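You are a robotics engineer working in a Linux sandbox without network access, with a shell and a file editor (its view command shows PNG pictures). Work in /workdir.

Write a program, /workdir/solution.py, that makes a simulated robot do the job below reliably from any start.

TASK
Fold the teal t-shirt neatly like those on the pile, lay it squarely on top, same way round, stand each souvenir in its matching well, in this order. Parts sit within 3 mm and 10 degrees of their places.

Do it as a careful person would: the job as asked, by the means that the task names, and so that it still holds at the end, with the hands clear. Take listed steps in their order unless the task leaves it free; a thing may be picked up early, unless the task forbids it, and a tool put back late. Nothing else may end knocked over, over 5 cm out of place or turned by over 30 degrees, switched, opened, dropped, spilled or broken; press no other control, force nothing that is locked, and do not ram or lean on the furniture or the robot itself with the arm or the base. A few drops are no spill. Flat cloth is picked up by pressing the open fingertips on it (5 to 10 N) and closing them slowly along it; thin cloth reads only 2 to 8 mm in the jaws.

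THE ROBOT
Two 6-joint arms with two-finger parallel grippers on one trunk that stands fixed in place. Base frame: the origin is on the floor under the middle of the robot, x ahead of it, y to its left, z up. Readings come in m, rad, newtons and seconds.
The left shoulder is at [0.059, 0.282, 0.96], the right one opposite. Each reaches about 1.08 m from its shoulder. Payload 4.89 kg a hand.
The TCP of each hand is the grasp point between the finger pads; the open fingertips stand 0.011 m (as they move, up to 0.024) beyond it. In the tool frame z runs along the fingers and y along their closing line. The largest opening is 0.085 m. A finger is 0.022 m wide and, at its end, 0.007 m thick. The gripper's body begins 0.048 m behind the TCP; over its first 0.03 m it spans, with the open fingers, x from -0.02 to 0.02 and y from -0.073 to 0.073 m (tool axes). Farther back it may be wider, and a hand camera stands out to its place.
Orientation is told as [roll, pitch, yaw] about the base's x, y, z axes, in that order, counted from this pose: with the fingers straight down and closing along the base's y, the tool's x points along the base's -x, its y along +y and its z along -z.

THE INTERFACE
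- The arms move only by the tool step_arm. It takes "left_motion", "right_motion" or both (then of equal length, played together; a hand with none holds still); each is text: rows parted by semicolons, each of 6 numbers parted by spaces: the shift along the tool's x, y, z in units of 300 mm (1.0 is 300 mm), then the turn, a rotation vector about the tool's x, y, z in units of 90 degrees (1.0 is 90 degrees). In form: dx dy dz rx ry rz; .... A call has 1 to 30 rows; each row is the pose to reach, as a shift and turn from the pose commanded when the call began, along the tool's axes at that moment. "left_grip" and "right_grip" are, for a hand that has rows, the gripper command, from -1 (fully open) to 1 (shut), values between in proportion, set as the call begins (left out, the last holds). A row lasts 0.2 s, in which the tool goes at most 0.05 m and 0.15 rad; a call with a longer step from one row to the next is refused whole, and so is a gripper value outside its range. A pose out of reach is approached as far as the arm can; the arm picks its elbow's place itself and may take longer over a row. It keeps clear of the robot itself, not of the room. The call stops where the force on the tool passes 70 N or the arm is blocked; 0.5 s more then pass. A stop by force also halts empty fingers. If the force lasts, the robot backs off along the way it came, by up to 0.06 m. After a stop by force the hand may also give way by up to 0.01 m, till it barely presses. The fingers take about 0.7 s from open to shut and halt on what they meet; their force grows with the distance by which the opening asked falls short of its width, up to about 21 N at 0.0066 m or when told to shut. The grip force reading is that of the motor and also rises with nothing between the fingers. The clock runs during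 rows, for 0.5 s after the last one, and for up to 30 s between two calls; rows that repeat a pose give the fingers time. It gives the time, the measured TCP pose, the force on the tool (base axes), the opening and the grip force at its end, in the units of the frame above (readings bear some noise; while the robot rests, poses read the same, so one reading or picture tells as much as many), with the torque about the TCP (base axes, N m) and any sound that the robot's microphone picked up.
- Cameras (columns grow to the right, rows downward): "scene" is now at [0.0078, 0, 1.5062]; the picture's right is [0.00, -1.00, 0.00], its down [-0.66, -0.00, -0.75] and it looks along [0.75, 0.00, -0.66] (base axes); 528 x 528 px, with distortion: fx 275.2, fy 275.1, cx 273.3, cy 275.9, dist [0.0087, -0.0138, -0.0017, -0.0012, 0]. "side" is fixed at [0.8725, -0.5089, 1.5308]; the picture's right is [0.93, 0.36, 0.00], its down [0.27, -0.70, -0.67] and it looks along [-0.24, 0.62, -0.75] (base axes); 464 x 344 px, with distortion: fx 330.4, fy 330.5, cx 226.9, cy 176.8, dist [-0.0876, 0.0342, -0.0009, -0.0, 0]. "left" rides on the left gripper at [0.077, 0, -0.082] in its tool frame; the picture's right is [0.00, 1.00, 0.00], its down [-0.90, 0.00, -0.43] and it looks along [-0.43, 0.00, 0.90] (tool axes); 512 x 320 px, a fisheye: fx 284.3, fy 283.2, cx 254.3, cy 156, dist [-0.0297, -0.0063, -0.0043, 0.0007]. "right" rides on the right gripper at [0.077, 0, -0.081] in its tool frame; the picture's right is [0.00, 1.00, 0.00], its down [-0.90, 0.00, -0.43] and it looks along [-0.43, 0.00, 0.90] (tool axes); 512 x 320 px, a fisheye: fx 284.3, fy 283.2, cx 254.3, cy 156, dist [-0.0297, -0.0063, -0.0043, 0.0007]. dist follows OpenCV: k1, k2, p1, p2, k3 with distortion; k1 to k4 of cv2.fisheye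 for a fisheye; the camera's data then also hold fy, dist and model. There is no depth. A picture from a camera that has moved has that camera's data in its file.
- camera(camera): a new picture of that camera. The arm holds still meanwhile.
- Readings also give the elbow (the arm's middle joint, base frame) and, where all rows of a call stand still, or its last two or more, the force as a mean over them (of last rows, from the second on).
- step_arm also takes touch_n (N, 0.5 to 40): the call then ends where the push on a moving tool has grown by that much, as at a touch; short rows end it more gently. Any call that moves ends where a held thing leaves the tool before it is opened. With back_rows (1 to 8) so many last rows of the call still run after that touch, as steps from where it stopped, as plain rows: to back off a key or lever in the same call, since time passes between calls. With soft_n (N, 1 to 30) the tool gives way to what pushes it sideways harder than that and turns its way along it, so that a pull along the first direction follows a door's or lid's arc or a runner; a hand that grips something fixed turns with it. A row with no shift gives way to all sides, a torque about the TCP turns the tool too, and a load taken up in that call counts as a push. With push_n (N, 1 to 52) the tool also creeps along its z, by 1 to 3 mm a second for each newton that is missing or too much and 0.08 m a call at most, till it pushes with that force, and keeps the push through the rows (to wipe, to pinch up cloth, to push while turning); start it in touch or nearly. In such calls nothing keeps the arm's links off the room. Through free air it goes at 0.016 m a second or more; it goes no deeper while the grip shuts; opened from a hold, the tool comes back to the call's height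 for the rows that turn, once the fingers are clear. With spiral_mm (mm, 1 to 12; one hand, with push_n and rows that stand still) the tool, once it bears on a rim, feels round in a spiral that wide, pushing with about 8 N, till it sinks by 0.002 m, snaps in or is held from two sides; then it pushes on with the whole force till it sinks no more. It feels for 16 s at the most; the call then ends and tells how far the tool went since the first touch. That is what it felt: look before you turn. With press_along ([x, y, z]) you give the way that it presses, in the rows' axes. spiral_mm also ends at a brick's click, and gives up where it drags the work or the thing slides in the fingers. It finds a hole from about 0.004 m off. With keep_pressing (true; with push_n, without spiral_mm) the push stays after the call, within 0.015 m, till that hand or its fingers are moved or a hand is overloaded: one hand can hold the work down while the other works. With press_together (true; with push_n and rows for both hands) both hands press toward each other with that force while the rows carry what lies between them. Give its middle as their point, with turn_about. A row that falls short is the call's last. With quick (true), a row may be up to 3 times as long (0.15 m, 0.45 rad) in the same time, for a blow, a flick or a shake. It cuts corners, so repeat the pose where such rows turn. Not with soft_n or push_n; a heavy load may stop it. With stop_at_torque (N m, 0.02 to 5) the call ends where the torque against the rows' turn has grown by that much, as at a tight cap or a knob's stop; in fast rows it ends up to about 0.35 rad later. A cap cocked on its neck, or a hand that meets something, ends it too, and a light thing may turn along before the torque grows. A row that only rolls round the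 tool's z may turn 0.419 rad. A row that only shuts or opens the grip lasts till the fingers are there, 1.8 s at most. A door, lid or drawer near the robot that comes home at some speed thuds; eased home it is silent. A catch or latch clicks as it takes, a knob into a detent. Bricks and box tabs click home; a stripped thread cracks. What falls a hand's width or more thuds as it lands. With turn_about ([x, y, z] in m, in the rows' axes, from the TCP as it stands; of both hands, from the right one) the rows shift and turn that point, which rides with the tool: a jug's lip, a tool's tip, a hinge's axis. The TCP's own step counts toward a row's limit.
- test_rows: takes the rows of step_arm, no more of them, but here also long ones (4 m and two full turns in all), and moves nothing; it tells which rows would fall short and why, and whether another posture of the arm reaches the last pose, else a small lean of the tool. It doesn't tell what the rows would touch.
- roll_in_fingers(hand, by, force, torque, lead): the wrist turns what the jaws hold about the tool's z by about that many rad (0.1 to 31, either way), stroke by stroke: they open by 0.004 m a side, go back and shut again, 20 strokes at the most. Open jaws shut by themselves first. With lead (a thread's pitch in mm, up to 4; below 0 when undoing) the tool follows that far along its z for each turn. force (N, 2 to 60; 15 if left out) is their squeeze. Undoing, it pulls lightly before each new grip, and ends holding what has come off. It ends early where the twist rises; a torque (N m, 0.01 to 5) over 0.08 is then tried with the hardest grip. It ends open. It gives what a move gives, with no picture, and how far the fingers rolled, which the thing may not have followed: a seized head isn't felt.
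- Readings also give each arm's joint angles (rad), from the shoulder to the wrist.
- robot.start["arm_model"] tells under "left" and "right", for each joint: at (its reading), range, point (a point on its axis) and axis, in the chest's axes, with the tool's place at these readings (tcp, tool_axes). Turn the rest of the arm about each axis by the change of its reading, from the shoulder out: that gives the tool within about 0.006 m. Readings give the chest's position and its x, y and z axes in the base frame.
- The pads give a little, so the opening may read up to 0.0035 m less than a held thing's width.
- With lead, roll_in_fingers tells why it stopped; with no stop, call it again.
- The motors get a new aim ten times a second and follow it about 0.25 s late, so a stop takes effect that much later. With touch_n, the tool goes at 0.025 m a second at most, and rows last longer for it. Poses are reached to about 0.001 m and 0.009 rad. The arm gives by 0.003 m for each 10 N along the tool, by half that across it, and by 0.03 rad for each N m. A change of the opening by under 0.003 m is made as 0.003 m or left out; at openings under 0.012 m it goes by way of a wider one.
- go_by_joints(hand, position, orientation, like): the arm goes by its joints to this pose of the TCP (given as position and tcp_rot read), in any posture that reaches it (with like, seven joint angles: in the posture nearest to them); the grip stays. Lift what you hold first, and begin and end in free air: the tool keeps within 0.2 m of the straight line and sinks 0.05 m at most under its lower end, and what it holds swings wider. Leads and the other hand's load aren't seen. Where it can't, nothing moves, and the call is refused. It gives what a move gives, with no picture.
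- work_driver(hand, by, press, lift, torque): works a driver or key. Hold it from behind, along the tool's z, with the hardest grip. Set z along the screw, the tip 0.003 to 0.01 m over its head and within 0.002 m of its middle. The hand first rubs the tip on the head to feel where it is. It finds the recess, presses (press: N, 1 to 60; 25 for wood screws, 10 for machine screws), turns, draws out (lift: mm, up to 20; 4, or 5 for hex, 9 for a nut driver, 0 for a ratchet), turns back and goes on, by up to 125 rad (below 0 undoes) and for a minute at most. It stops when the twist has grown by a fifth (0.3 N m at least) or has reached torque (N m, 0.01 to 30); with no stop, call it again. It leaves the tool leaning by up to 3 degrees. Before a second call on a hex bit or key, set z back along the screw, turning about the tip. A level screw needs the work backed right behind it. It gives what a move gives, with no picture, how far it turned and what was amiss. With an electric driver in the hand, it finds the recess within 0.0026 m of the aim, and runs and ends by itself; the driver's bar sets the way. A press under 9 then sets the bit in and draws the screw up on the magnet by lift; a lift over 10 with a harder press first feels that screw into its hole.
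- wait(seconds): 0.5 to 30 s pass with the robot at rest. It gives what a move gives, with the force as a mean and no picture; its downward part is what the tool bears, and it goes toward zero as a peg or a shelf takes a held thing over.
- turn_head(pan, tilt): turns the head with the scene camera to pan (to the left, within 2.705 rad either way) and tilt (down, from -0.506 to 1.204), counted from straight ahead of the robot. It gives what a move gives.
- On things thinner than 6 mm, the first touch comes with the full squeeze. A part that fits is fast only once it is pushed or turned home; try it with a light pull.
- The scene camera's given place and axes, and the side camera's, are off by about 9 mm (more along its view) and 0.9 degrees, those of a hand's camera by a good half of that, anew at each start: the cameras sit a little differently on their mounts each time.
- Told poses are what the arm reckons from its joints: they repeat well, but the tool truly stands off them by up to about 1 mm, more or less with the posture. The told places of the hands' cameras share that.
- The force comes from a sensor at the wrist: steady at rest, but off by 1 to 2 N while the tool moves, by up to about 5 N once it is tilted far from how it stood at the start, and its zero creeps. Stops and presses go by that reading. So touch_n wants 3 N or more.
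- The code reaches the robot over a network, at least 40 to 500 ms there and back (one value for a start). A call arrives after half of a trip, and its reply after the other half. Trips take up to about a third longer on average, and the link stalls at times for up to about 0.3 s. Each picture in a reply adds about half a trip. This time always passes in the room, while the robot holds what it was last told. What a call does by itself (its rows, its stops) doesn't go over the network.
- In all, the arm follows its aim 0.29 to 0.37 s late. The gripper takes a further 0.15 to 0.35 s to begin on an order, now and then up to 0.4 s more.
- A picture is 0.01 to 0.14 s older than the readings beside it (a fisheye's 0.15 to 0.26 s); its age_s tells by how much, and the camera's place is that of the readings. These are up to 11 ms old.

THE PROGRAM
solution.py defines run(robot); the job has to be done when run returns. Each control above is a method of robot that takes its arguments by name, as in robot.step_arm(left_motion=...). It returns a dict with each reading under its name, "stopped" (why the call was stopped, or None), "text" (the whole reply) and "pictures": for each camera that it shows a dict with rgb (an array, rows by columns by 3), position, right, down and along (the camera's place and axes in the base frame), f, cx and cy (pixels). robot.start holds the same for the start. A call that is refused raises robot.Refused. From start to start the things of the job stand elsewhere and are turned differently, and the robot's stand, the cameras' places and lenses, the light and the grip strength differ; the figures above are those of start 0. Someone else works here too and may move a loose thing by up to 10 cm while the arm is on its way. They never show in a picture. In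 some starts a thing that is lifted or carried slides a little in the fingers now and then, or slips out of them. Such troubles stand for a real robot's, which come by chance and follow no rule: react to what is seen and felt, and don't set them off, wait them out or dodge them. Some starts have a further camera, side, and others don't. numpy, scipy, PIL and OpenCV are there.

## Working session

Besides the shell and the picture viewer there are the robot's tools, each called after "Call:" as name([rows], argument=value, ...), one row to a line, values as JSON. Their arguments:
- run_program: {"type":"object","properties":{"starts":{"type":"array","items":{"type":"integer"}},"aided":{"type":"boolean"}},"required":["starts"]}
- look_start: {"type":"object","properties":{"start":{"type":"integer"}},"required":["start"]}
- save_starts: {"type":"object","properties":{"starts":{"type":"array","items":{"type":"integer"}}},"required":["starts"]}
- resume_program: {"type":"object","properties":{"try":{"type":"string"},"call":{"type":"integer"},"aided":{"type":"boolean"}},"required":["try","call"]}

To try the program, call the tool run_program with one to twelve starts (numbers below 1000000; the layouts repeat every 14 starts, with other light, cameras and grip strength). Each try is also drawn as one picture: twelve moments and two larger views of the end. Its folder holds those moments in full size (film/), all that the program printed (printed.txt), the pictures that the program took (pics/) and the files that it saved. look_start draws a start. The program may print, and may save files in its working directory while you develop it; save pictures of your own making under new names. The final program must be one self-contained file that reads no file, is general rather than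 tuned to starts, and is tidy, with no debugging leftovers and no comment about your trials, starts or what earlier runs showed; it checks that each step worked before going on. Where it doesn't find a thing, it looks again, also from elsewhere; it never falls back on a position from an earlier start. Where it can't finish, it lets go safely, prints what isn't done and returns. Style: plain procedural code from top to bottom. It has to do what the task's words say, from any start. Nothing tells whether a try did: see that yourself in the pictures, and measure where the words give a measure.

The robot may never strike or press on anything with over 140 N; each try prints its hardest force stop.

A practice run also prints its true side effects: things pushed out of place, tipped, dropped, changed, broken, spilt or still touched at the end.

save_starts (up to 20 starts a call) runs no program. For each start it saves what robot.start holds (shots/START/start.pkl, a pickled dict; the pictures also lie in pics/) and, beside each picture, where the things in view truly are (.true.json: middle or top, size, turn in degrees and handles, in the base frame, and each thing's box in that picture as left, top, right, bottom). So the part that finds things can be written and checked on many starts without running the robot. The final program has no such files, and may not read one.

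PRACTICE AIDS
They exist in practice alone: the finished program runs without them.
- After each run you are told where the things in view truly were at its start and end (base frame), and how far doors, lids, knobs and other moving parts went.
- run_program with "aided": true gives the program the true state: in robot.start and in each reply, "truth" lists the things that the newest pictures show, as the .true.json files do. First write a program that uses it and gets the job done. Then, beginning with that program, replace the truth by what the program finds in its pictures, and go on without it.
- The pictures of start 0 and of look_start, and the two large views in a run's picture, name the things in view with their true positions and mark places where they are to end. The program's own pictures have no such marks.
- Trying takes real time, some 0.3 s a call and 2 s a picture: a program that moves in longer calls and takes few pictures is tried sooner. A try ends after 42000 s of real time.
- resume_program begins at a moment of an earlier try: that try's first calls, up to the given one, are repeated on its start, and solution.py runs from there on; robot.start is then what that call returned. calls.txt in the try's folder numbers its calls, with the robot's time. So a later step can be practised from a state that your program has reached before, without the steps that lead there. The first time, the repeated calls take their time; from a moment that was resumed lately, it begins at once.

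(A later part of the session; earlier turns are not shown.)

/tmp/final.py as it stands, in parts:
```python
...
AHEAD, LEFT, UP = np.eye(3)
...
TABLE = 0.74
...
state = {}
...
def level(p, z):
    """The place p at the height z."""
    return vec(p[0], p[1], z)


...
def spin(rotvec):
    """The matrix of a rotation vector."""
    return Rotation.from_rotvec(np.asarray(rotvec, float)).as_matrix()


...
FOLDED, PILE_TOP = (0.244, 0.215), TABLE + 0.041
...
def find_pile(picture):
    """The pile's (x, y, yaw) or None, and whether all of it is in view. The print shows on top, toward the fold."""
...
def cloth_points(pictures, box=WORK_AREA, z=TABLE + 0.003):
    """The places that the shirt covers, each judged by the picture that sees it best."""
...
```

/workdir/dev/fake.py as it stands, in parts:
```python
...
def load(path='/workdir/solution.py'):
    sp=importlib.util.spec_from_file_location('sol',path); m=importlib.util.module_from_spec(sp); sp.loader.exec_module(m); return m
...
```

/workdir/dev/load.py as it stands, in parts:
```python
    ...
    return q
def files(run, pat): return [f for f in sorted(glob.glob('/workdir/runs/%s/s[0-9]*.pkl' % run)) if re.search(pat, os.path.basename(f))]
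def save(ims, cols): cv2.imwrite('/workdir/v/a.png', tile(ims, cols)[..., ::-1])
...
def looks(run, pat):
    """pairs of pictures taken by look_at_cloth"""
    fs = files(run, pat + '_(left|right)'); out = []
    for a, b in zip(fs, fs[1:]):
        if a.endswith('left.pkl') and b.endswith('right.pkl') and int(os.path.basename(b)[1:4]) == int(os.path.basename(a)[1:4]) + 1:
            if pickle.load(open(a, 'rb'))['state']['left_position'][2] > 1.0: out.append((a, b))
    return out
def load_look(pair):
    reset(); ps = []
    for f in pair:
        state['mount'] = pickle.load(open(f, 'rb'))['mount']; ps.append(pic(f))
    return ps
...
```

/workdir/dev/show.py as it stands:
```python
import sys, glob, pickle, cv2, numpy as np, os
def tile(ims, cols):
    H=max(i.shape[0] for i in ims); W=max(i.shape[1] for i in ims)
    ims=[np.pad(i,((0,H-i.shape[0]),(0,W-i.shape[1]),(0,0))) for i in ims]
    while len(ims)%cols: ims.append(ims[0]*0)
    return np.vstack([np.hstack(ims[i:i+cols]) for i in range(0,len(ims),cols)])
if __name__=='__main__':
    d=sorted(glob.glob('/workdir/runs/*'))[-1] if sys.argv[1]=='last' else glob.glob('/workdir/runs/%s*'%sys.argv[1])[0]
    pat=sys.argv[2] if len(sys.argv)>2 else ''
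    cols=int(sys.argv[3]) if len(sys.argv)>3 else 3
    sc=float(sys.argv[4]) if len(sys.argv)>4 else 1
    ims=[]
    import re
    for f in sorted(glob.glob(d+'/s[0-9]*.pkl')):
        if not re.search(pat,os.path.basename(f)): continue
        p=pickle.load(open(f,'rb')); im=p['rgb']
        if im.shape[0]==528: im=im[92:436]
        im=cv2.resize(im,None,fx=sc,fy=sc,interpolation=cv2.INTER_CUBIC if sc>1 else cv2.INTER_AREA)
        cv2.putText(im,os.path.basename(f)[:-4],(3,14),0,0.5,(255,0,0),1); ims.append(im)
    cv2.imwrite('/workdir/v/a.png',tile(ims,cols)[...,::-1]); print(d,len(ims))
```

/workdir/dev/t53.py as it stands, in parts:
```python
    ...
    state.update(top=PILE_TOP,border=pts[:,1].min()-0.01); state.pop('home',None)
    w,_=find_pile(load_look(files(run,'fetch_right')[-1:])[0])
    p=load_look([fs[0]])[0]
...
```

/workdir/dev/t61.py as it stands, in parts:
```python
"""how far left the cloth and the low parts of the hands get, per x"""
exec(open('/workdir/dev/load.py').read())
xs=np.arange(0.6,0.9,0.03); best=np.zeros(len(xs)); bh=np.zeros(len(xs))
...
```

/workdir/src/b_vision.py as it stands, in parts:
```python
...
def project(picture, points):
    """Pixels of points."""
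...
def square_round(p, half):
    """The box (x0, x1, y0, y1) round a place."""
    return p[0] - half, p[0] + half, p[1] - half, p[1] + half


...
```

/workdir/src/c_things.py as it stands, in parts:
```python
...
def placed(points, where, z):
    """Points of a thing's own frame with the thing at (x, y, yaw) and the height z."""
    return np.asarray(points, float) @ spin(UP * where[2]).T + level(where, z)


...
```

Call:
run_program(starts=[122,123,124,125,126,127,128,129,130,131,132,133], aided=true)

```text
start 122: the program ran to its end; ended at 314 s after 214 calls; force stops 0; side effects: none; picture: runs/031_start122/film.png
truly, at the start (base frame, m): teal t-shirt middle [0.825, -0.372, 0.766], its own corners (two of the hem, then the upper outer ends) [[0.767, -0.389, 0.746], [0.799, -0.345, 0.742], [0.83, -0.407, 0.741], [0.841, -0.227, 0.747]], the middle of its top edge [0.869, -0.339, 0.742], 20% lying open; souvenir stand middle [0.869, 0.124, 0.747], turned 100.0 degrees; white souvenir pawn middle [0.857, -0.002, 0.762], turned -74.0 degrees; yellow souvenir cube middle [0.611, -0.056, 0.752], turned 96.0 degrees; red souvenir house middle [0.747, 0.219, 0.758], turned 76.0 degrees; purple souvenir tower middle [0.666, 0.046, 0.767], turned 58.0 degrees; orange souvenir vase middle [0.637, 0.136, 0.763], turned 144.0 degrees
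truly, at the end (base frame, m): teal t-shirt middle [0.825, -0.372, 0.766], its own corners (two of the hem, then the upper outer ends) [[0.767, -0.389, 0.746], [0.799, -0.345, 0.742], [0.83, -0.407, 0.741], [0.841, -0.227, 0.747]], the middle of its top edge [0.869, -0.339, 0.742], 20% lying open; souvenir stand middle [0.866, 0.128, 0.747], turned 100.0 degrees; white souvenir pawn middle [0.827, 0.097, 0.77], turned -70.0 degrees; yellow souvenir cube middle [0.818, 0.143, 0.76], turned 101.0 degrees; red souvenir house middle [0.866, 0.128, 0.766], turned 100.0 degrees; purple souvenir tower middle [0.915, 0.115, 0.775], turned -79.0 degrees; orange souvenir vase middle [0.906, 0.16, 0.771], turned 143.0 degrees

start 123: the program ran to its end; ended at 436 s after 224 calls; force stops 0; side effects: none; picture: runs/031_start123/film.png
truly, at the start (base frame, m): teal t-shirt middle [0.748, -0.418, 0.766], its own corners (two of the hem, then the upper outer ends) [[0.689, -0.425, 0.746], [0.727, -0.387, 0.742], [0.749, -0.453, 0.741], [0.787, -0.277, 0.747]], the middle of its top edge [0.798, -0.392, 0.742], 21% lying open; souvenir stand middle [0.858, -0.077, 0.747], turned 115.0 degrees; white souvenir pawn middle [0.664, 0.009, 0.762], turned -45.0 degrees; yellow souvenir cube middle [1.024, 0.005, 0.752], turned -155.0 degrees; red souvenir house middle [0.732, -0.113, 0.758], turned -95.0 degrees; purple souvenir tower middle [0.612, -0.113, 0.767], turned -46.0 degrees; orange souvenir vase middle [0.806, 0.099, 0.763], turned 23.0 degrees
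truly, at the end (base frame, m): teal t-shirt middle [0.748, -0.418, 0.766], its own corners (two of the hem, then the upper outer ends) [[0.689, -0.425, 0.746], [0.727, -0.387, 0.742], [0.749, -0.453, 0.741], [0.787, -0.277, 0.747]], the middle of its top edge [0.798, -0.392, 0.742], 21% lying open; souvenir stand middle [0.854, -0.08, 0.747], turned 114.0 degrees; white souvenir pawn middle [0.821, -0.119, 0.77], turned -2.0 degrees; yellow souvenir cube middle [0.802, -0.076, 0.76], turned -66.0 degrees; red souvenir house middle [0.854, -0.08, 0.766], turned 114.0 degrees; purple souvenir tower middle [0.903, -0.082, 0.775], turned -66.0 degrees; orange souvenir vase middle [0.885, -0.041, 0.771], turned 51.0 degrees

start 124: the program ran to its end; ended at 385 s after 295 calls; force stops 0; side effects: od house on the floor; picture: runs/031_start124/film.png
truly, at the start (base frame, m): teal t-shirt middle [0.767, -0.253, 0.766], its own corners (two of the hem, then the upper outer ends) [[0.714, -0.283, 0.746], [0.735, -0.233, 0.742], [0.78, -0.285, 0.741], [0.748, -0.108, 0.747]], the middle of its top edge [0.802, -0.21, 0.742], 20% lying open; souvenir stand middle [0.92, 0.2, 0.747], turned -39.0 degrees; white souvenir pawn middle [0.876, 0.046, 0.762], turned -68.0 degrees; yellow souvenir cube middle [0.681, 0.136, 0.752], turned -98.0 degrees; red souvenir house middle [0.647, 0.21, 0.758], turned -144.0 degrees; purple souvenir tower middle [0.702, 0.182, 0.767], turned -83.0 degrees; orange souvenir vase middle [0.755, 0.185, 0.763], turned 159.0 degrees
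truly, at the end (base frame, m): teal t-shirt middle [0.767, -0.253, 0.766], its own corners (two of the hem, then the upper outer ends) [[0.714, -0.283, 0.746], [0.735, -0.233, 0.742], [0.78, -0.285, 0.741], [0.748, -0.108, 0.747]], the middle of its top edge [0.802, -0.21, 0.742], 20% lying open; souvenir stand middle [0.918, 0.199, 0.747], turned -39.0 degrees; white souvenir pawn middle [0.929, 0.248, 0.77], turned 48.0 degrees; yellow souvenir cube middle [0.965, 0.22, 0.76], turned -129.0 degrees; red souvenir house middle [1.028, 0.556, 0.012], turned -73.0 degrees; purple souvenir tower middle [0.873, 0.178, 0.775], turned -39.0 degrees; orange souvenir vase middle [0.908, 0.149, 0.771], turned 157.0 degrees; folded teal t-shirt middle [0.772, -0.625, 0.771], turned -78.0 degrees; folded teal t-shirt middle [0.786, -0.624, 0.75], turned -81.0 degrees
clear cannot find the house
seat-house cannot find the house
seat-house cannot find the house
Not done: the shirt; cannot find the house
Not done: the house; cannot find the house

start 125: the program ran to its end; ended at 446 s after 314 calls; force stops 0; side effects: none; picture: runs/031_start125/film.png
truly, at the start (base frame, m): teal t-shirt middle [0.72, -0.195, 0.766], its own corners (two of the hem, then the upper outer ends) [[0.668, -0.224, 0.746], [0.689, -0.175, 0.742], [0.734, -0.228, 0.741], [0.703, -0.05, 0.747]], the middle of its top edge [0.756, -0.153, 0.742], 20% lying open; souvenir stand middle [0.918, 0.205, 0.747], turned 13.0 degrees; white souvenir pawn middle [0.794, 0.245, 0.762], turned 153.0 degrees; yellow souvenir cube middle [0.721, 0.106, 0.752], turned 10.0 degrees; red souvenir house middle [0.714, 0.003, 0.758], turned -34.0 degrees; purple souvenir tower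 middle [0.788, 0.05, 0.767], turned -107.0 degrees; orange souvenir vase middle [0.707, 0.22, 0.763], turned 45.0 degrees
truly, at the end (base frame, m): teal t-shirt middle [0.721, -0.195, 0.766], its own corners (two of the hem, then the upper outer ends) [[0.668, -0.224, 0.746], [0.689, -0.175, 0.742], [0.734, -0.228, 0.741], [0.703, -0.05, 0.747]], the middle of its top edge [0.756, -0.153, 0.742], 20% lying open; souvenir stand middle [0.915, 0.195, 0.747], turned 13.0 degrees; white souvenir pawn middle [0.882, 0.234, 0.77], turned 78.0 degrees; yellow souvenir cube middle [0.928, 0.245, 0.76], turned 13.0 degrees; red souvenir house middle [0.915, 0.195, 0.766], turned 13.0 degrees; purple souvenir tower middle [0.904, 0.146, 0.775], turned 14.0 degrees; orange souvenir vase middle [0.949, 0.156, 0.771], turned -158.0 degrees; folded teal t-shirt middle [0.862, -0.603, 0.771], turned -112.0 degrees

start 126: the program ran to its end; ended at 333 s after 214 calls; force stops 0; side effects: none; picture: runs/031_start126/film.png
truly, at the start (base frame, m): teal t-shirt middle [0.744, -0.255, 0.766], its own corners (two of the hem, then the upper outer ends) [[0.692, -0.284, 0.746], [0.713, -0.235, 0.742], [0.758, -0.288, 0.741], [0.727, -0.11, 0.747]], the middle of its top edge [0.78, -0.213, 0.742], 20% lying open; souvenir stand middle [0.896, 0.136, 0.747], turned -163.0 degrees; white souvenir pawn middle [0.691, 0.142, 0.762], turned -91.0 degrees; yellow souvenir cube middle [0.836, 0.264, 0.752], turned 6.0 degrees; red souvenir house middle [0.809, 0.013, 0.758], turned -1.0 degrees; purple souvenir tower middle [0.677, 0.294, 0.767], turned 101.0 degrees; orange souvenir vase middle [0.708, -0.007, 0.763], turned 61.0 degrees; folded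 teal t-shirt middle [0.893, -0.502, 0.771], turned -120.0 degrees
truly, at the end (base frame, m): teal t-shirt middle [0.744, -0.255, 0.766], its own corners (two of the hem, then the upper outer ends) [[0.692, -0.284, 0.746], [0.713, -0.235, 0.742], [0.758, -0.288, 0.741], [0.727, -0.11, 0.747]], the middle of its top edge [0.78, -0.213, 0.742], 20% lying open; souvenir stand middle [0.897, 0.138, 0.747], turned -163.0 degrees; white souvenir pawn middle [0.931, 0.101, 0.77], turned 139.0 degrees; yellow souvenir cube middle [0.887, 0.089, 0.76], turned 18.0 degrees; red souvenir house middle [0.897, 0.139, 0.766], turned -163.0 degrees; purple souvenir tower middle [0.904, 0.187, 0.775], turned 107.0 degrees; orange souvenir vase middle [1.088, 0.243, 0.752], turned -18.0 degrees; folded teal t-shirt middle [0.893, -0.502, 0.771], turned -120.0 degrees
seat-vase cannot reach the vase
seat-vase cannot reach the vase
Not done: the vase; cannot reach the vase

start 127: the program ran to its end; ended at 565 s after 345 calls; force stops 0; side effects: none; picture: runs/031_start127/film.png
truly, at the start (base frame, m): teal t-shirt middle [0.861, -0.228, 0.766], its own corners (two of the hem, then the upper outer ends) [[0.818, -0.27, 0.746], [0.825, -0.217, 0.742], [0.882, -0.255, 0.741], [0.804, -0.094, 0.747]], the middle of its top edge [0.883, -0.177, 0.742], 20% lying open; souvenir stand middle [0.885, 0.235, 0.747], turned -54.0 degrees; white souvenir pawn middle [0.821, 0.095, 0.762], turned 174.0 degrees; yellow souvenir cube middle [0.729, 0.234, 0.752], turned 75.0 degrees; red souvenir house middle [1.028, -0.001, 0.758], turned 112.0 degrees; purple souvenir tower middle [0.764, -0.145, 0.767], turned 67.0 degrees; orange souvenir vase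 middle [0.749, -0.033, 0.763], turned 11.0 degrees
truly, at the end (base frame, m): teal t-shirt middle [0.861, -0.228, 0.766], its own corners (two of the hem, then the upper outer ends) [[0.818, -0.27, 0.746], [0.825, -0.217, 0.742], [0.882, -0.255, 0.741], [0.804, -0.094, 0.747]], the middle of its top edge [0.883, -0.177, 0.742], 20% lying open; souvenir stand middle [0.884, 0.235, 0.747], turned -54.0 degrees; white souvenir pawn middle [0.908, 0.278, 0.77], turned 85.0 degrees; yellow souvenir cube middle [0.935, 0.242, 0.76], turned 36.0 degrees; red souvenir house middle [0.883, 0.235, 0.766], turned 126.0 degrees; purple souvenir tower middle [0.835, 0.226, 0.775], turned 126.0 degrees; orange souvenir vase middle [0.862, 0.19, 0.771], turned 41.0 degrees; folded teal t-shirt middle [0.832, -0.612, 0.771], turned -103.0 degrees
clear cannot clear the table
Not done: the shirt; cannot clear the table

start 128: the program ran to its end; ended at 466 s after 287 calls; force stops 0; side effects: none; picture: runs/031_start128/film.png
truly, at the start (base frame, m): teal t-shirt middle [0.873, -0.325, 0.766], its own corners (two of the hem, then the upper outer ends) [[0.825, -0.36, 0.746], [0.84, -0.308, 0.742], [0.891, -0.355, 0.741], [0.838, -0.183, 0.747]], the middle of its top edge [0.904, -0.278, 0.742], 20% lying open; souvenir stand middle [0.934, 0.164, 0.747], turned -143.0 degrees; white souvenir pawn middle [0.77, -0.024, 0.762], turned -117.0 degrees; yellow souvenir cube middle [0.857, -0.127, 0.752], turned 142.0 degrees; red souvenir house middle [0.676, 0.246, 0.758], turned -102.0 degrees; purple souvenir tower middle [0.791, 0.022, 0.767], turned -4.0 degrees; orange souvenir vase middle [0.773, 0.111, 0.763], turned -160.0 degrees
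truly, at the end (base frame, m): teal t-shirt middle [0.873, -0.325, 0.766], its own corners (two of the hem, then the upper outer ends) [[0.825, -0.36, 0.746], [0.84, -0.308, 0.742], [0.891, -0.355, 0.741], [0.838, -0.183, 0.747]], the middle of its top edge [0.904, -0.278, 0.742], 20% lying open; souvenir stand middle [0.935, 0.163, 0.747], turned -144.0 degrees; white souvenir pawn middle [0.978, 0.139, 0.77], turned -87.0 degrees; yellow souvenir cube middle [0.942, 0.113, 0.76], turned 126.0 degrees; red souvenir house middle [0.934, 0.163, 0.766], turned -144.0 degrees; purple souvenir tower middle [0.926, 0.212, 0.775], turned 37.0 degrees; orange souvenir vase middle [0.888, 0.185, 0.771], turned 175.0 degrees; folded teal t-shirt middle [0.849, -0.615, 0.771], turned -65.0 degrees

start 129: the program ran to its end; ended at 427 s after 253 calls; force stops 0; side effects: none; picture: runs/031_start129/film.png
truly, at the start (base frame, m): teal t-shirt middle [0.753, -0.377, 0.766], its own corners (two of the hem, then the upper outer ends) [[0.693, -0.38, 0.746], [0.734, -0.345, 0.742], [0.75, -0.412, 0.741], [0.801, -0.239, 0.747]], the middle of its top edge [0.804, -0.355, 0.742], 20% lying open; souvenir stand middle [0.933, 0.16, 0.747], turned -130.0 degrees; white souvenir pawn middle [0.686, 0.164, 0.762], turned -30.0 degrees; yellow souvenir cube middle [0.819, -0.02, 0.752], turned 137.0 degrees; red souvenir house middle [0.707, 0.067, 0.758], turned -5.0 degrees; purple souvenir tower middle [0.745, 0.243, 0.767], turned 96.0 degrees; orange souvenir vase middle [0.723, -0.155, 0.763], turned -95.0 degrees
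truly, at the end (base frame, m): teal t-shirt middle [0.753, -0.377, 0.766], its own corners (two of the hem, then the upper outer ends) [[0.693, -0.38, 0.746], [0.734, -0.345, 0.742], [0.75, -0.412, 0.741], [0.801, -0.239, 0.747]], the middle of its top edge [0.804, -0.355, 0.742], 20% lying open; souvenir stand middle [0.926, 0.158, 0.747], turned -129.0 degrees; white souvenir pawn middle [0.975, 0.146, 0.77], turned -104.0 degrees; yellow souvenir cube middle [0.945, 0.111, 0.76], turned 140.0 degrees; red souvenir house middle [0.927, 0.158, 0.766], turned 50.0 degrees; purple souvenir tower middle [0.906, 0.204, 0.775], turned 49.0 degrees; orange souvenir vase middle [0.876, 0.168, 0.771], turned 139.0 degrees; folded teal t-shirt middle [0.781, -0.614, 0.771], turned -82.0 degrees; folded teal t-shirt middle [0.795, -0.614, 0.75], turned -84.0 degrees

start 130: the program ran to its end; ended at 377 s after 258 calls; force stops 0; side effects: none; picture: runs/031_start130/film.png
truly, at the start (base frame, m): teal t-shirt middle [0.742, -0.218, 0.766], its own corners (two of the hem, then the upper outer ends) [[0.685, -0.236, 0.746], [0.716, -0.192, 0.742], [0.748, -0.253, 0.741], [0.755, -0.073, 0.747]], the middle of its top edge [0.786, -0.184, 0.742], 20% lying open; souvenir stand middle [0.774, 0.062, 0.747], turned 11.0 degrees; white souvenir pawn middle [0.856, 0.294, 0.762], turned 96.0 degrees; yellow souvenir cube middle [0.687, 0.196, 0.752], turned -104.0 degrees; red souvenir house middle [0.925, 0.181, 0.758], turned -4.0 degrees; purple souvenir tower middle [0.923, -0.034, 0.767], turned -161.0 degrees; orange souvenir vase middle [0.614, 0.033, 0.763], turned 38.0 degrees; folded teal t-shirt middle [0.859, -0.572, 0.771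], turned -82.0 degrees; folded teal t-shirt middle [0.873, -0.572, 0.75], turned -85.0 degrees
truly, at the end (base frame, m): teal t-shirt middle [0.742, -0.218, 0.766], its own corners (two of the hem, then the upper outer ends) [[0.685, -0.236, 0.746], [0.716, -0.192, 0.742], [0.748, -0.253, 0.741], [0.755, -0.073, 0.747]], the middle of its top edge [0.786, -0.184, 0.742], 20% lying open; souvenir stand middle [0.776, 0.062, 0.747], turned 11.0 degrees; white souvenir pawn middle [0.745, 0.103, 0.77], turned 95.0 degrees; yellow souvenir cube middle [0.791, 0.111, 0.76], turned -78.0 degrees; red souvenir house middle [0.775, 0.062, 0.766], turned 12.0 degrees; purple souvenir tower middle [0.764, 0.014, 0.775], turned -168.0 degrees; orange souvenir vase middle [0.808, 0.023, 0.771], turned 44.0 degrees; folded teal t-shirt middle [0.859, -0.572, 0.771], turned -82.0 degrees

start 131: the program ran to its end; ended at 451 s after 263 calls; force stops 0; side effects: none; picture: runs/031_start131/film.png
truly, at the start (base frame, m): teal t-shirt middle [0.836, -0.254, 0.766], its own corners (two of the hem, then the upper outer ends) [[0.779, -0.273, 0.746], [0.809, -0.228, 0.742], [0.843, -0.288, 0.741], [0.846, -0.109, 0.747]], the middle of its top edge [0.879, -0.219, 0.742], 21% lying open; souvenir stand middle [0.927, 0.188, 0.747], turned -145.0 degrees; white souvenir pawn middle [0.689, 0.013, 0.762], turned -130.0 degrees; yellow souvenir cube middle [0.709, 0.223, 0.752], turned 115.0 degrees; red souvenir house middle [0.786, 0.151, 0.758], turned -64.0 degrees; purple souvenir tower middle [0.72, 0.13, 0.767], turned -17.0 degrees; orange souvenir vase middle [0.65, 0.092, 0.763], turned 89.0 degrees
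truly, at the end (base frame, m): teal t-shirt middle [0.836, -0.254, 0.766], its own corners (two of the hem, then the upper outer ends) [[0.779, -0.273, 0.746], [0.809, -0.228, 0.742], [0.843, -0.288, 0.741], [0.846, -0.109, 0.747]], the middle of its top edge [0.879, -0.219, 0.742], 21% lying open; souvenir stand middle [0.926, 0.192, 0.747], turned -145.0 degrees; white souvenir pawn middle [0.971, 0.168, 0.77], turned 67.0 degrees; yellow souvenir cube middle [0.933, 0.142, 0.76], turned 125.0 degrees; red souvenir house middle [0.926, 0.193, 0.766], turned 36.0 degrees; purple souvenir tower middle [0.918, 0.242, 0.775], turned 35.0 degrees; orange souvenir vase middle [0.881, 0.216, 0.771], turned 102.0 degrees

start 132: the program ran to its end; ended at 360 s after 246 calls; force stops 0; side effects: none; picture: runs/031_start132/film.png
truly, at the start (base frame, m): teal t-shirt middle [0.754, -0.257, 0.766], its own corners (two of the hem, then the upper outer ends) [[0.713, -0.301, 0.746], [0.719, -0.247, 0.742], [0.777, -0.284, 0.741], [0.695, -0.124, 0.747]], the middle of its top edge [0.776, -0.206, 0.742], 20% lying open; souvenir stand middle [0.897, 0.117, 0.747], turned 65.0 degrees; white souvenir pawn middle [0.736, 0.244, 0.762], turned -51.0 degrees; yellow souvenir cube middle [0.808, 0.228, 0.752], turned 91.0 degrees; red souvenir house middle [0.641, 0.013, 0.758], turned -78.0 degrees; purple souvenir tower middle [0.657, 0.287, 0.767], turned -132.0 degrees; orange souvenir vase middle [0.642, 0.14, 0.763], turned 129.0 degrees
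truly, at the end (base frame, m): teal t-shirt middle [0.754, -0.257, 0.766], its own corners (two of the hem, then the upper outer ends) [[0.713, -0.301, 0.746], [0.719, -0.247, 0.742], [0.777, -0.284, 0.741], [0.695, -0.124, 0.747]], the middle of its top edge [0.776, -0.206, 0.742], 20% lying open; souvenir stand middle [0.892, 0.117, 0.747], turned 64.0 degrees; white souvenir pawn middle [0.841, 0.117, 0.77], turned 140.0 degrees; yellow souvenir cube middle [0.861, 0.158, 0.76], turned 64.0 degrees; red souvenir house middle [0.893, 0.117, 0.766], turned 64.0 degrees; purple souvenir tower middle [0.923, 0.077, 0.775], turned -116.0 degrees; orange souvenir vase middle [0.943, 0.118, 0.771], turned -179.0 degrees; folded teal t-shirt middle [0.84, -0.519, 0.771], turned -115.0 degrees; folded teal t-shirt middle [0.846, -0.525, 0.75], turned -118.0 degrees

start 133: the program ran to its end; ended at 431 s after 308 calls; force stops 0; side effects: none; picture: runs/031_start133/film.png
truly, at the start (base frame, m): teal t-shirt middle [0.835, -0.301, 0.766], its own corners (two of the hem, then the upper outer ends) [[0.785, -0.334, 0.746], [0.802, -0.283, 0.742], [0.851, -0.332, 0.741], [0.805, -0.158, 0.747]], the middle of its top edge [0.867, -0.255, 0.742], 20% lying open; souvenir stand middle [0.894, 0.064, 0.747], turned 99.0 degrees; white souvenir pawn middle [0.864, -0.193, 0.762], turned -167.0 degrees; yellow souvenir cube middle [0.727, 0.041, 0.752], turned 64.0 degrees; red souvenir house middle [0.684, 0.149, 0.758], turned -83.0 degrees; purple souvenir tower middle [0.738, 0.204, 0.767], turned 44.0 degrees; orange souvenir vase middle [0.753, -0.107, 0.763], turned -84.0 degrees
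truly, at the end (base frame, m): teal t-shirt middle [0.835, -0.301, 0.766], its own corners (two of the hem, then the upper outer ends) [[0.785, -0.334, 0.746], [0.802, -0.283, 0.742], [0.851, -0.332, 0.741], [0.805, -0.158, 0.747]], the middle of its top edge [0.867, -0.255, 0.742], 20% lying open; souvenir stand middle [0.892, 0.066, 0.747], turned 97.0 degrees; white souvenir pawn middle [0.85, 0.038, 0.77], turned -172.0 degrees; yellow souvenir cube middle [0.845, 0.083, 0.76], turned 98.0 degrees; red souvenir house middle [0.892, 0.066, 0.766], turned -82.0 degrees; purple souvenir tower middle [0.939, 0.05, 0.775], turned -172.0 degrees; orange souvenir vase middle [0.935, 0.094, 0.771], turned -84.0 degrees
```

```bash
cd /workdir; for d in runs/031_*; do echo "$d: plans $(grep -c ' plan ' $d/log.txt) drops $(grep -c DROP $d/log.txt) slips $(grep -c 'left the tool' $d/log.txt) doubt $(grep -c doubt $d/log.txt) trouble $(grep -c TROUBLE $d/log.txt)"; done; grep -E ' plan |took|DROP|doubt|see |left the tool' runs/031_start127/log.txt | cut -c1-125 | head -130
```

```text
runs/031_start122: plans 16 drops 3 slips 0 doubt 1 trouble 0
runs/031_start123: plans 16 drops 5 slips 0 doubt 0 trouble 0
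runs/031_start124: plans 18 drops 5 slips 0 doubt 2 trouble 3
runs/031_start125: plans 23 drops 5 slips 2 doubt 1 trouble 0
runs/031_start126: plans 18 drops 5 slips 1 doubt 1 trouble 2
runs/031_start127: plans 30 drops 5 slips 1 doubt 3 trouble 1
runs/031_start128: plans 19 drops 5 slips 0 doubt 0 trouble 0
runs/031_start129: plans 19 drops 5 slips 0 doubt 1 trouble 0
runs/031_start130: plans 19 drops 5 slips 0 doubt 0 trouble 0
runs/031_start131: plans 20 drops 5 slips 1 doubt 3 trouble 0
runs/031_start132: plans 20 drops 5 slips 0 doubt 3 trouble 0
runs/031_start133: plans 17 drops 4 slips 0 doubt 1 trouble 0
[11.1|20]   see house [1.0183, 0.0037, 1.9082] err [-9.7, 4.7] -2.7 tilt 0 misfit 1.16 
[11.1|20]   see cube [0.7261, 0.2344, 1.282] err [-2.9, 0.4] -1.5 tilt 0 misfit 0.60 
[11.1|20]   see vase [0.7457, -0.0293, 0.1028] err [-3.3, 3.7] -5.1 tilt 0 misfit 0.38 
[11.1|20]   see pawn [0.8176, 0.0965, 0.0706] err [-3.4, 1.5] 10.0 tilt 0 misfit 0.30 
[11.1|20]   see tower [0.7593, -0.1382, 1.2534] err [-4.7, 6.8] 4.8 tilt 0 misfit 1.15 
[11.1|20]   see stand [0.8805, 0.2347, 5.3439] err [-4.5, -0.3] 0.2 tilt 0
[11.1|20] plan house right 0.6871 tilt [41, 41] [0.761, 0.045, 2.6082] False
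[16.8|27]   see house [1.0266, -0.003, 1.9989] err [-1.4, -2.0] 2.5 tilt 0 misfit 0.73 
[23.1|33] took house 0.0367 [-0.5, -0.2, -0.8]
[32.9|51]   see house [0.7611, 0.046, 2.5928] err [-0.9, -2.0] 0.6 tilt 0 misfit 0.74 
[32.9|51] plan cube left 1.4104 tilt [0, 0] [0.706, 0.345, 1.282] False
[38.8|58]   see cube [0.7269, 0.2346, 1.3023] err [-2.1, 0.6] -0.4 tilt 0 misfit 0.49 
[45.0|66] took cube 0.0248 [0.2, 0.3, 0.4]
[53.5|81]   see cube [0.707, 0.3439, 1.2389] err [-2.0, 0.9] -2.0 tilt 0 misfit 0.47 
[53.5|81] plan vase left 1.3099 tilt [0, 0] [0.781, 0.345, 0.1028] False
[56.4|85]   see vase [0.7489, -0.0318, 0.1028] err [-0.1, 1.2] -5.1 tilt 0 misfit 0.29 
[62.6|92] took vase 0.0256 [0.2, 0.1, 0.0]
[73.0|110]   see vase [0.7795, 0.3451, -0.107] err [0.5, 1.1] -20.1 tilt 0 misfit 0.30 
[73.0|110] plan pawn left 1.2935 tilt [0, 0] [0.766, 0.405, 0.0706] False
[75.5|113]   see pawn [0.821, 0.0955, 0.0706] err [-0.0, 0.5] 10.0 tilt 0 misfit 0.26 
[81.6|120] took pawn 0.0194 [0.6, -0.1, -0.3]
[83.7|123] DROP pawn [0.8011, 0.2076, 0.8492]
[88.3|130]   see pawn [0.7519, 0.3034, 3.6743] err [9.9, -17.6] -4.5 tilt 97 misfit 0.76 LYING
[88.3|130] plan house left 1.3311 tilt [0, 0] [0.706, 0.405, 2.5928] False
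[91.3|134]   see house [0.7608, 0.0479, 2.5718] err [-1.2, -0.1] -0.6 tilt 0 misfit 0.21 
[97.4|141] took house 0.036 [0.5, -0.3, 0.1]
[99.8|147] DROP house [0.7314, 0.2398, 0.841]
[104.2|153]   see house [0.7553, 0.2598, 4.4893] err [16.3, -2.2] 0.2 tilt 90 misfit 0.58 LYING
[104.2|153] plan tower left 1.2454 tilt [9, 9] [0.706, 0.405, 1.2534] False
[107.5|159]   see tower [0.7625, -0.1433, 1.1664] err [-1.5, 1.7] -0.2 tilt 0 misfit 0.66 
[113.6|201] took tower 0.0158 [0.1, -0.1, -0.2]
[116.9|222] DROP tower [0.7176, 0.2711, 0.8487]
[120.5|228]   see tower [0.7067, 0.2918, 1.6826] err [-27.3, -2.2] 0.4 tilt 90 misfit 0.95 LYING
[122.8|232]   see tower [0.7068, 0.2916, 1.6759] err [-27.2, -2.4] 0.0 tilt 90 misfit 0.55 LYING
[122.8|232] plan tower left -3.2528 tilt [34, 56] [0.761, 0.145, 0.0] False
[126.6|237]   see tower [0.7068, 0.2916, 1.6759] err [-27.2, -2.4] 0.0 tilt 90 misfit 0.55 LYING
[136.0|248]   see pawn [0.7723, 0.3211, 4.1622] err [16.3, -10.9] 3.5 tilt 97 misfit 0.38 LYING
[136.0|249] plan pawn left -0.9905 tilt [49, 48] [0.761, 0.145, 0.0] False
[139.0|253] doubt pawn
[142.0|257]   see pawn [0.7727, 0.3213, 4.165] err [16.7, -10.7] 3.6 tilt 97 misfit 0.29 LYING
[145.1|260]   see pawn [0.7723, 0.3211, 4.1622] err [16.3, -10.9] 3.5 tilt 97 misfit 0.38 LYING
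[153.7|271]   see house [0.7527, 0.2516, 4.4568] err [16.7, -3.4] 0.4 tilt 90 misfit 0.44 LYING
[153.7|271] plan house left -1.3881 tilt [34, 56] [0.761, 0.145, 0.0] False
[156.6|275]   see house [0.7527, 0.2516, 4.4568] err [16.7, -3.4] 0.4 tilt 90 misfit 0.44 LYING
[166.3|286]   see house [0.7527, 0.2514, 4.4458] err [16.7, -3.6] -0.3 tilt 90 misfit 0.39 LYING
[166.3|286] plan house left -1.3547 tilt [34, 56] [0.761, 0.145, 0.0] False
[169.4|290]   see house [0.7527, 0.2514, 4.4458] err [16.7, -3.6] -0.3 tilt 90 misfit 0.39 LYING
[176.5|299] plan vase left 1.3665 tilt [0, 0] [0.761, 0.145, -0.107] False
[179.2|304]   see vase [0.779, 0.3461, -0.107] err [-1.0, 0.1] -18.1 tilt 0 misfit 0.52 
[185.2|310] took vase 0.0256 [0.0, 0.6, 0.1]
[187.3|313] DROP vase [0.7695, 0.2397, 0.8229]
[191.3|320]   see vase [0.7965, 0.2719, 2.6742] err [-11.5, -20.1] -5.8 tilt 81 misfit 0.74 LYING
[193.7|323]   see vase [0.7968, 0.2722, 2.6734] err [-11.2, -19.8] -5.8 tilt 81 misfit 0.41 LYING
[193.7|323] plan vase left 0.8098 tilt [26, 56] [0.761, 0.145, 0.0] False
[197.2|328]   see vase [0.7968, 0.2722, 2.6734] err [-11.2, -19.8] -5.8 tilt 81 misfit 0.41 LYING
[203.5|335] took vase 0.0252 [-0.2, 1.5, 1.5]
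[208.4|343] DROP vase [0.7744, 0.1985, 0.8229]
[213.8|351]   see vase [0.7593, 0.1759, 3.4781] err [6.3, -21.1] -5.7 tilt 81 misfit 0.43 LYING
[216.1|354]   see vase [0.7598, 0.1759, 3.4735] err [6.8, -21.1] -6.0 tilt 81 misfit 0.45 LYING
[216.1|354] plan vase left 0.8593 tilt [26, 56] [0.761, 0.145, 0.0] False
[219.2|359]   see vase [0.7598, 0.1759, 3.4735] err [6.8, -21.1] -6.0 tilt 81 misfit 0.45 LYING
[225.5|366] took vase 0.0252 [-0.3, 0.9, 0.8]
[236.0|382]   see vase [0.7609, 0.1455, 0.1343] err [-0.1, 0.5] -26.3 tilt 0 misfit 0.30 
[236.0|382] plan vase left 1.3 tilt [0, 0] [0.796, 0.375, 0.1343] False
[240.3|387]   see vase [0.7617, 0.1452, 0.1343] err [0.7, 0.2] -26.3 tilt 0 misfit 0.29 
[246.3|393] took vase 0.0256 [0.7, 0.0, 0.3]
[255.7|408]   see vase [0.796, 0.3756, -0.0365] err [-0.0, 0.6] -36.1 tilt 0 misfit 0.30 
[259.0|413]   see tower [0.7064, 0.2934, 1.6804] err [-27.6, -2.6] 0.3 tilt 90 misfit 0.52 LYING
[259.0|413] plan tower left -1.7124 tilt [34, 56] [0.761, 0.145, 0.0] False
[261.9|417]   see tower [0.7064, 0.2934, 1.6804] err [-27.6, -2.6] 0.3 tilt 90 misfit 0.52 LYING
[268.1|424] took tower 0.0158 [0.5, 2.4, 1.6]
[278.4|441]   see tower [0.7616, 0.1449, -0.0341] err [-0.4, 0.9] -2.0 tilt 0 misfit 1.59 
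[278.4|441] plan tower left 1.28 tilt [0, 0] [0.706, 0.405, -0.0341] False
[281.2|445]   see tower [0.7617, 0.144, 0.0119] err [-0.3, -0.0] 0.7 tilt 0 misfit 0.46 
[287.2|452] took tower 0.0158 [0.2, 0.1, 0.1]
[297.1|469]   see tower [0.707, 0.4056, -0.0105] err [0.0, 0.6] 0.4 tilt 0 misfit 0.45 
[300.5|474]   see pawn [0.7725, 0.3245, 4.2178] err [18.5, -9.5] 4.7 tilt 97 misfit 0.33 LYING
[300.5|474] plan pawn left -0.7719 tilt [41, 55] [0.761, 0.145, 0.0] False
[303.4|478] doubt pawn
[306.3|482]   see pawn [0.7726, 0.3246, 4.2275] err [18.6, -9.4] 5.2 tilt 97 misfit 0.40 LYING
[309.1|485]   see pawn [0.7725, 0.3245, 4.2178] err [18.5, -9.5] 4.7 tilt 97 misfit 0.33 LYING
[317.8|497]   see house [0.7507, 0.2462, 4.4915] err [16.7, -3.8] 0.3 tilt 90 misfit 0.36 LYING
[317.8|497] plan house left 0.762 tilt [34, 56] [0.761, 0.145, 0.0] False
[320.4|501]   see house [0.7507, 0.2462, 4.4915] err [16.7, -3.8] 0.3 tilt 90 misfit 0.36 LYING
[326.5|508] took house 0.036 [-0.4, -0.5, -0.7]
[336.3|524]   see house [0.7609, 0.1441, 0.0143] err [-1.1, 0.1] 0.8 tilt 0 misfit 0.32 
[336.3|524] plan cube left 1.4131 tilt [0, 0] [0.686, 0.145, 1.2389] False
[339.8|528]   see cube [0.707, 0.3439, 1.3157] err [-1.0, 0.9] 1.4 tilt 0 misfit 0.43 
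[346.0|537] took cube 0.0252 [0.0, 0.3, -0.1]
[355.6|553]   see cube [0.6854, 0.1461, 1.2418] err [-1.6, 1.1] -0.9 tilt 0 misfit 0.47 
[355.6|553] plan cube left 1.413 tilt [0, 0] [0.676, 0.345, 1.2418] False
[357.6|556]   see cube [0.6855, 0.1463, 1.2274] err [-1.5, 1.3] -1.7 tilt 0 misfit 0.51 
[363.8|563] took cube 0.0248 [-0.2, 0.5, 0.3]
[373.3|578]   see cube [0.6756, 0.3449, 1.2109] err [-1.4, 0.9] -1.6 tilt 0 misfit 0.41 
[373.3|578] plan house left 1.2835 tilt [0, 0] [0.766, 0.435, 0.0143] False
[376.2|582] doubt house
[384.4|593]   see house [0.6907, 0.1522, 0.0384] err [-1.3, 1.2] 0.2 tilt 0 misfit 0.65 
[387.1|597]   see pawn [0.7725, 0.3247, 4.2301] err [18.5, -9.3] 5.4 tilt 97 misfit 0.38 LYING
[387.1|597] plan pawn left -0.9983 tilt [41, 55] [0.761, 0.145, 0.0] False
[390.1|601]   see pawn [0.7725, 0.3247, 4.2301] err [18.5, -9.3] 5.4 tilt 97 misfit 0.38 LYING
[396.4|609] took pawn 0.0194 [-1.1, 0.7, -0.7]
[398.3|612]    !! False stopped in row 5 (left hand): the held thing left the tool; the commanded pose is now the  []
[400.5|616]   see pawn [0.8326, 0.3064, 3.4097] err [3.6, -20.6] -44.6 tilt 97 misfit 0.46 LYING
[400.5|616] plan house left 1.2926 tilt [0, 0] [0.736, 0.345, 0.0384] False
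[403.5|620]   see house [0.6924, 0.1517, 0.0365] err [0.4, 0.7] 0.1 tilt 0 misfit 0.31 
[410.1|628] took house 0.036 [-0.1, 0.1, 0.0]
[419.7|644]   see house [0.7372, 0.3461, 0.0311] err [0.2, 0.1] -0.2 tilt 0 misfit 0.35 
[423.0|648]   see pawn [0.8338, 0.3065, 3.3986] err [4.8, -20.5] 44.7 tilt 97 misfit 0.40 LYING
[423.0|648] plan pawn left -2.4389 tilt [41, 55] [0.761, 0.145, 0.0] False
[426.4|653]   see pawn [0.8338, 0.3065, 3.3986] err [4.8, -20.5] 44.7 tilt 97 misfit 0.40 LYING
[432.4|665] plan house left 1.2362 tilt [0, 0] [0.8805, 0.2347, 5.3439] True
[435.3|668]   see house [0.7373, 0.3461, 0.0556] err [0.3, 0.1] 1.2 tilt 0 misfit 0.34 
[441.1|674] took house 0.036 [0.1, 0.1, 0.4]
[444.0|681]   see stand [0.8853, 0.234, 5.3448] err [0.3, -1.0] 0.2 tilt 0
[456.9|705] plan cube left 1.3728 tilt [0, 0] [0.9353, 0.2412, 6.9156] True
[460.6|709]   see cube [0.6757, 0.3447, 1.2134] err [-1.3, 0.7] -1.5 tilt 0 misfit 0.54 
[466.6|716] took cube 0.0252 [0.1, 0.1, -0.3]
[469.8|724]   see stand [0.884, 0.2356, 5.342] err [0.0, 0.6] 0.1 tilt 0
[478.0|739] plan vase left 1.2862 tilt [0, 0] [0.8619, 0.1901, 6.3892] True
[480.5|744]   see vase [0.7964, 0.376, -0.0365] err [0.4, 1.0] -36.1 tilt 0 misfit 0.29 
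[486.6|751] took vase 0.0252 [0.5, 0.1, -0.2]
[489.5|757]   see stand [0.8837, 0.2349, 5.3394] err [-0.3, -0.1] -0.1 tilt 0
[501.0|775]   see pawn [0.8336, 0.3063, 3.4002] err [4.6, -20.7] 44.8 tilt 97 misfit 0.44 LYING
[501.0|775] plan pawn left 0.5697 tilt [41, 55] [0.761, 0.145, 0.0] False
[504.2|780]   see pawn [0.8336, 0.3063, 3.4002] err [4.6, -20.7] 44.8 tilt 97 misfit 0.44 LYING
[510.4|788] took pawn 0.0194 [-1.1, 1.4, 1.0]
[520.4|807]   see pawn [0.7593, 0.1445, 0.0657] err [-1.7, 0.5] 11.8 tilt 0 misfit 0.46 
[520.4|807] plan pawn left 1.3016 tilt [0, 0] [0.9071, 0.2786, 6.3866] True
[524.6|812]   see pawn [0.7604, 0.1453, 0.0657] err [-0.6, 1.3] 11.8 tilt 0 misfit 0.23 
[530.7|819] took pawn 0.0194 [0.1, -0.1, -0.5]
```

```bash
cd /workdir && grep -E ' plan |took|DROP|doubt|see |left the tool|table' runs/031_start124/log.txt | cut -c1-125 | head -60; echo; grep -E ' plan |took|DROP|doubt|see |left the tool' runs/031_start126/log.txt | grep -E 'vase|left the' | cut -c1-125 | tail -12
```

```text
[4.6|13] table 0.567 0.595
[9.4|22]   see house [0.6465, 0.2089, 0.655] err [-0.5, -1.1] 1.5 tilt 0 misfit 0.49 
[9.4|22]   see cube [0.68, 0.135, -0.1222] err [-1.0, -1.0] 1.0 tilt 0 misfit 0.66 
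[9.4|22]   see vase [0.7536, 0.1837, 0.1095] err [-1.4, -1.3] 27.3 tilt 0 misfit 0.32 
[9.4|22]   see tower [0.7013, 0.1813, 0.2012] err [-0.7, -0.7] 4.5 tilt 0 misfit 0.90 
[9.4|22]   see stand [0.9172, 0.1972, 5.6054] err [-2.8, -2.8] 0.2 tilt 0
[11.6|27]   see pawn [0.8737, 0.0448, 0.0164] err [-2.3, -1.2] -21.1 tilt 0 misfit 0.36 
[11.6|27] plan pawn left 1.2942 tilt [0, 0] [0.727, 0.345, 0.0164] False
[14.0|33]   see pawn [0.8742, 0.0476, 0.0164] err [-1.8, 1.6] -21.1 tilt 0 misfit 0.24 
[19.4|41] took pawn 0.02 [0.5, -0.4, 0.8]
[28.1|58]   see pawn [0.725, 0.3448, 0.0865] err [-2.0, 0.8] -17.0 tilt 0 misfit 0.32 
[28.1|58] plan vase left 1.2921 tilt [0, 0] [0.727, 0.405, 0.1095] False
[30.1|61]   see vase [0.754, 0.1858, 0.1095] err [-1.0, 0.8] 27.3 tilt 0 misfit 0.27 
[35.5|68] took vase 0.0256 [0.4, -0.9, 2.0]
[43.9|82]   see vase [0.7257, 0.4046, -0.103] err [-2.3, 0.6] 15.1 tilt 0 misfit 0.18 
[43.9|82] plan house left 1.3498 tilt [0, 0] [0.652, 0.345, 0.655] False
[45.9|86]   see house [0.6456, 0.21, 0.6283] err [-1.4, 0.0] 0.0 tilt 0 misfit 0.28 
[51.2|91] took house 0.036 [0.1, -0.6, 0.9]
[52.8|94] DROP house [0.6471, 0.2422, 0.849]
[56.4|100]   see house [0.6332, 0.3836, 2.2608] err [11.2, -15.4] 6.5 tilt 90 misfit 0.86 LYING
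[56.4|100] plan tower left 1.3073 tilt [0, 0] [0.652, 0.33, 0.2012] False
[58.8|104]   see tower [0.6997, 0.1831, 0.128] err [-2.3, 1.1] 0.3 tilt 0 misfit 0.50 
[64.0|110] took tower 0.016 [0.5, -0.1, 1.0]
[71.8|123]   see tower [0.651, 0.3292, 0.2524] err [-2.0, 0.2] 2.5 tilt 0 misfit 0.48 
[71.8|123] plan cube left 1.27 tilt [0, 0] [0.667, 0.435, -0.1222] False
[73.9|127]   see cube [0.6794, 0.1376, -0.1192] err [-1.6, 1.6] 1.2 tilt 0 misfit 0.77 
[79.2|133] took cube 0.0248 [0.4, -0.1, 0.6]
[88.2|148]   see cube [0.6658, 0.4351, -0.096] err [-1.2, 2.1] 1.5 tilt 0 misfit 0.72 
[91.4|154]   see house [0.6336, 0.3845, 2.2631] err [11.6, -14.5] 6.7 tilt 90 misfit 0.51 LYING
[91.4|154] plan house left 0.6493 tilt [34, 56] [0.757, 0.145, 0.7854] False
[94.1|158]   see house [0.6336, 0.3845, 2.2631] err [11.6, -14.5] 6.7 tilt 90 misfit 0.51 LYING
[99.3|165] took house 0.024 [-1.4, -1.4, 3.4]
[108.2|181]   see house [0.7562, 0.1473, 0.7898] err [-1.8, 1.3] 0.3 tilt 0 misfit 0.46 
[108.2|181] plan house left 1.3636 tilt [0, 0] [0.622, 0.375, 0.7898] False
[111.2|185]   see house [0.7568, 0.1462, 0.7741] err [-1.2, 0.2] -0.6 tilt 0 misfit 0.28 
[116.6|190] took house 0.036 [0.1, -1.1, 1.5]
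[118.0|192] DROP house [0.7144, 0.2182, 0.849]
    clear_table()
  File "solution.py", line 1792, in clear_table
[142.9|231] plan house left 1.3026 tilt [0, 0] [0.9172, 0.1972, 5.6054] True
[145.5|234] doubt house
[170.0|271] plan cube left 1.14 tilt [9, 9] [0.9637, 0.2171, 7.1762] True
[173.0|276]   see cube [0.6658, 0.435, -0.1148] err [-1.2, 2.0] 0.4 tilt 0 misfit 0.75 
[178.4|281] took cube 0.0248 [-0.1, -0.5, 1.1]
[180.7|285] DROP cube [0.82, 0.3236, 0.841]
[184.4|290]   see cube [0.8379, 0.3884, 0.6337] err [0.9, -2.6] 1.3 tilt 180 misfit 0.80 
[184.4|290] plan cube left 1.2034 tilt [9, 9] [0.9637, 0.2171, 7.1762] True
[186.4|294]   see cube [0.8354, 0.3915, 0.5916] err [-1.6, 0.5] -1.1 tilt 180 misfit 0.50 
[191.6|300] took cube 0.0248 [0.0, -0.6, 1.2]
[194.1|305]   see stand [0.9189, 0.1996, 5.6067] err [-1.1, -0.4] 0.2 tilt 0
[205.4|328] plan vase left 1.269 tilt [0, 0] [0.9094, 0.15, 6.1303] True
[207.8|331]   see vase [0.7259, 0.4049, -0.103] err [-2.1, 0.9] 15.1 tilt 0 misfit 0.32 
[212.9|337] took vase 0.0253 [0.1, -0.8, 0.7]
[216.0|344]   see stand [0.917, 0.1998, 5.6049] err [-2.0, 0.8] 0.1 tilt 0
[222.8|357] plan pawn left 1.2772 tilt [0, 0] [0.9281, 0.2482, 6.1285] True
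[224.9|360]   see pawn [0.726, 0.3437, 0.0865] err [-1.0, -0.3] -17.0 tilt 0 misfit 0.21 
[230.3|366] took pawn 0.0195 [0.0, -0.3, 0.4]
[232.2|370] DROP pawn [0.824, 0.2974, 0.8362]
[240.2|382]   see pawn [0.7266, 0.1924, 0.9611] err [-18.4, 11.4] -2.9 tilt 97 misfit 0.70 LYING
[242.5|385]   see pawn [0.7273, 0.193, 0.9542] err [-17.7, 12.0] -3.3 tilt 97 misfit 0.34 LYING

[24.9|43]    !! False stopped in row 13 (left hand): the held thing left the tool; the commanded pose is now the []
[41.9|69] plan vase left 1.2899 tilt [0, 0] [0.733, 0.345, -0.0875] False
[44.9|73]   see vase [0.708, -0.0068, -0.0875] err [-0.0, 0.2] 24.0 tilt 0 misfit 0.26 
[50.8|80] took vase 0.0256 [0.0, 0.3, -0.5]
[60.9|97]   see vase [0.733, 0.3441, 0.0878] err [-0.0, -0.9] 34.0 tilt 0 misfit 0.24 
[205.2|322] plan vase left 1.3049 tilt [0, 0] [0.8608, 0.1722, 6.5833] True
[207.8|326]   see vase [0.7317, 0.3386, 0.0878] err [-0.3, -0.4] 37.0 tilt 0 misfit 0.31 
[213.8|333] took vase 0.0252 [0.6, 0.5, 0.1]
[215.8|337] DROP vase [0.82, 0.2248, 0.849]
[219.9|344]   see vase [1.101, 0.2581, 5.4576] err [13.0, 15.1] -29.3 tilt 81 misfit 0.83 LYING
[222.2|348]   see vase [1.1042, 0.2601, 5.4698] err [16.2, 17.1] -28.6 tilt 81 misfit 0.34 LYING
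[329.0|504]   see vase [1.1041, 0.2601, 5.4533] err [16.1, 17.1] -29.5 tilt 81 misfit 0.28 LYING
```

```bash
cd /workdir && cat > dev/judge_end.py <<'E'
"""judge_end.py RUNS: top views of the pile after it has been pushed back"""
exec(open('/workdir/dev/load.py').read())
ims=[]
for r in sys.argv[1].split(','):
  for d in sorted(glob.glob('/workdir/runs/'+r),key=lambda d:(d.split('_start')[0],int(d.split('start')[-1]))):
    run=os.path.basename(d); fs=files(run,'return_right')
    if not fs: continue
    pts=cloth_points(load_look(looks(run,'half')[-1]),z=TABLE+0.012)
    state.update(top=PILE_TOP,border=pts[:,1].min()-0.01); state.pop('home',None)
    home=None
    for f in files(run,'fetch_right'):
        w,whole=find_pile(load_look([f])[0])
        if w is not None and whole: home=w; break
    p=load_look([fs[-1]])[0]; state.update(top=PILE_TOP+0.025,home=home,pile=home); w,_=find_pile(p); step=0.001
    q=(cloth_points([p],square_round(w,0.22),PILE_TOP+0.015)-level(w,0))@spin(UP*w[2])
    print(run,'home',home.round(3),'end',w.round(3),'size %.3f x %.3f'%(np.ptp(q[:,0]),np.ptp(q[:,1])))
    a,b=np.mgrid[0.19:-0.19:-step,0.17:-0.17:-step]
    uv=project(p,placed(np.stack([a,b,0*a],-1),w,0.794)).astype(np.float32)
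    im=np.clip(cv2.remap(p['rgb'],uv[...,0],uv[...,1],cv2.INTER_CUBIC)*1.25,0,255).astype(np.uint8)
    P=lambda x,y:(int((0.17-y)/step),int((0.19-x)/step))
    cv2.rectangle(im,P(0.122,0.1075),P(-0.122,-0.1075),(255,255,255),1); cv2.rectangle(im,P(0.137,0.1225),P(-0.137,-0.1225),(255,0,0),1)
    cv2.putText(im,run,(3,12),0,0.45,(255,0,0),1); ims.append(im)
save(ims,4)
E
python3 dev/judge_end.py '030_*'
```

```text
030_start66 home [ 0.874 -0.623  0.208] end [ 0.865 -0.631  0.144] size 0.246 x 0.235
030_start68 home [ 0.776 -0.626  0.198] end [ 0.767 -0.63   0.124] size 0.244 x 0.225
030_start69 home [ 0.858 -0.606 -0.397] end [ 0.853 -0.609 -0.442] size 0.246 x 0.206
030_start70 home [ 0.888 -0.506 -0.582] end [ 0.872 -0.501 -0.619] size 0.249 x 0.218
030_start71 home [ 0.83  -0.613 -0.248] end [ 0.822 -0.613 -0.347] size 0.234 x 0.216
030_start72 home [ 0.848 -0.619  0.44 ] end [ 0.854 -0.62   0.453] size 0.242 x 0.226
030_start73 home [ 0.778 -0.617  0.148] end [ 0.773 -0.621  0.128] size 0.251 x 0.216
030_start74 home [ 0.857 -0.575  0.122] end [ 0.85  -0.578  0.05 ] size 0.246 x 0.213
030_start75 home [ 0.86  -0.64   0.301] end [ 0.844 -0.649  0.179] size 0.244 x 0.211
030_start76 home [ 0.838 -0.521 -0.458] end [ 0.827 -0.518 -0.577] size 0.245 x 0.213
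030_start77 home [ 0.753 -0.734  0.17 ] end [ 0.749 -0.739  0.106] size 0.242 x 0.223
```

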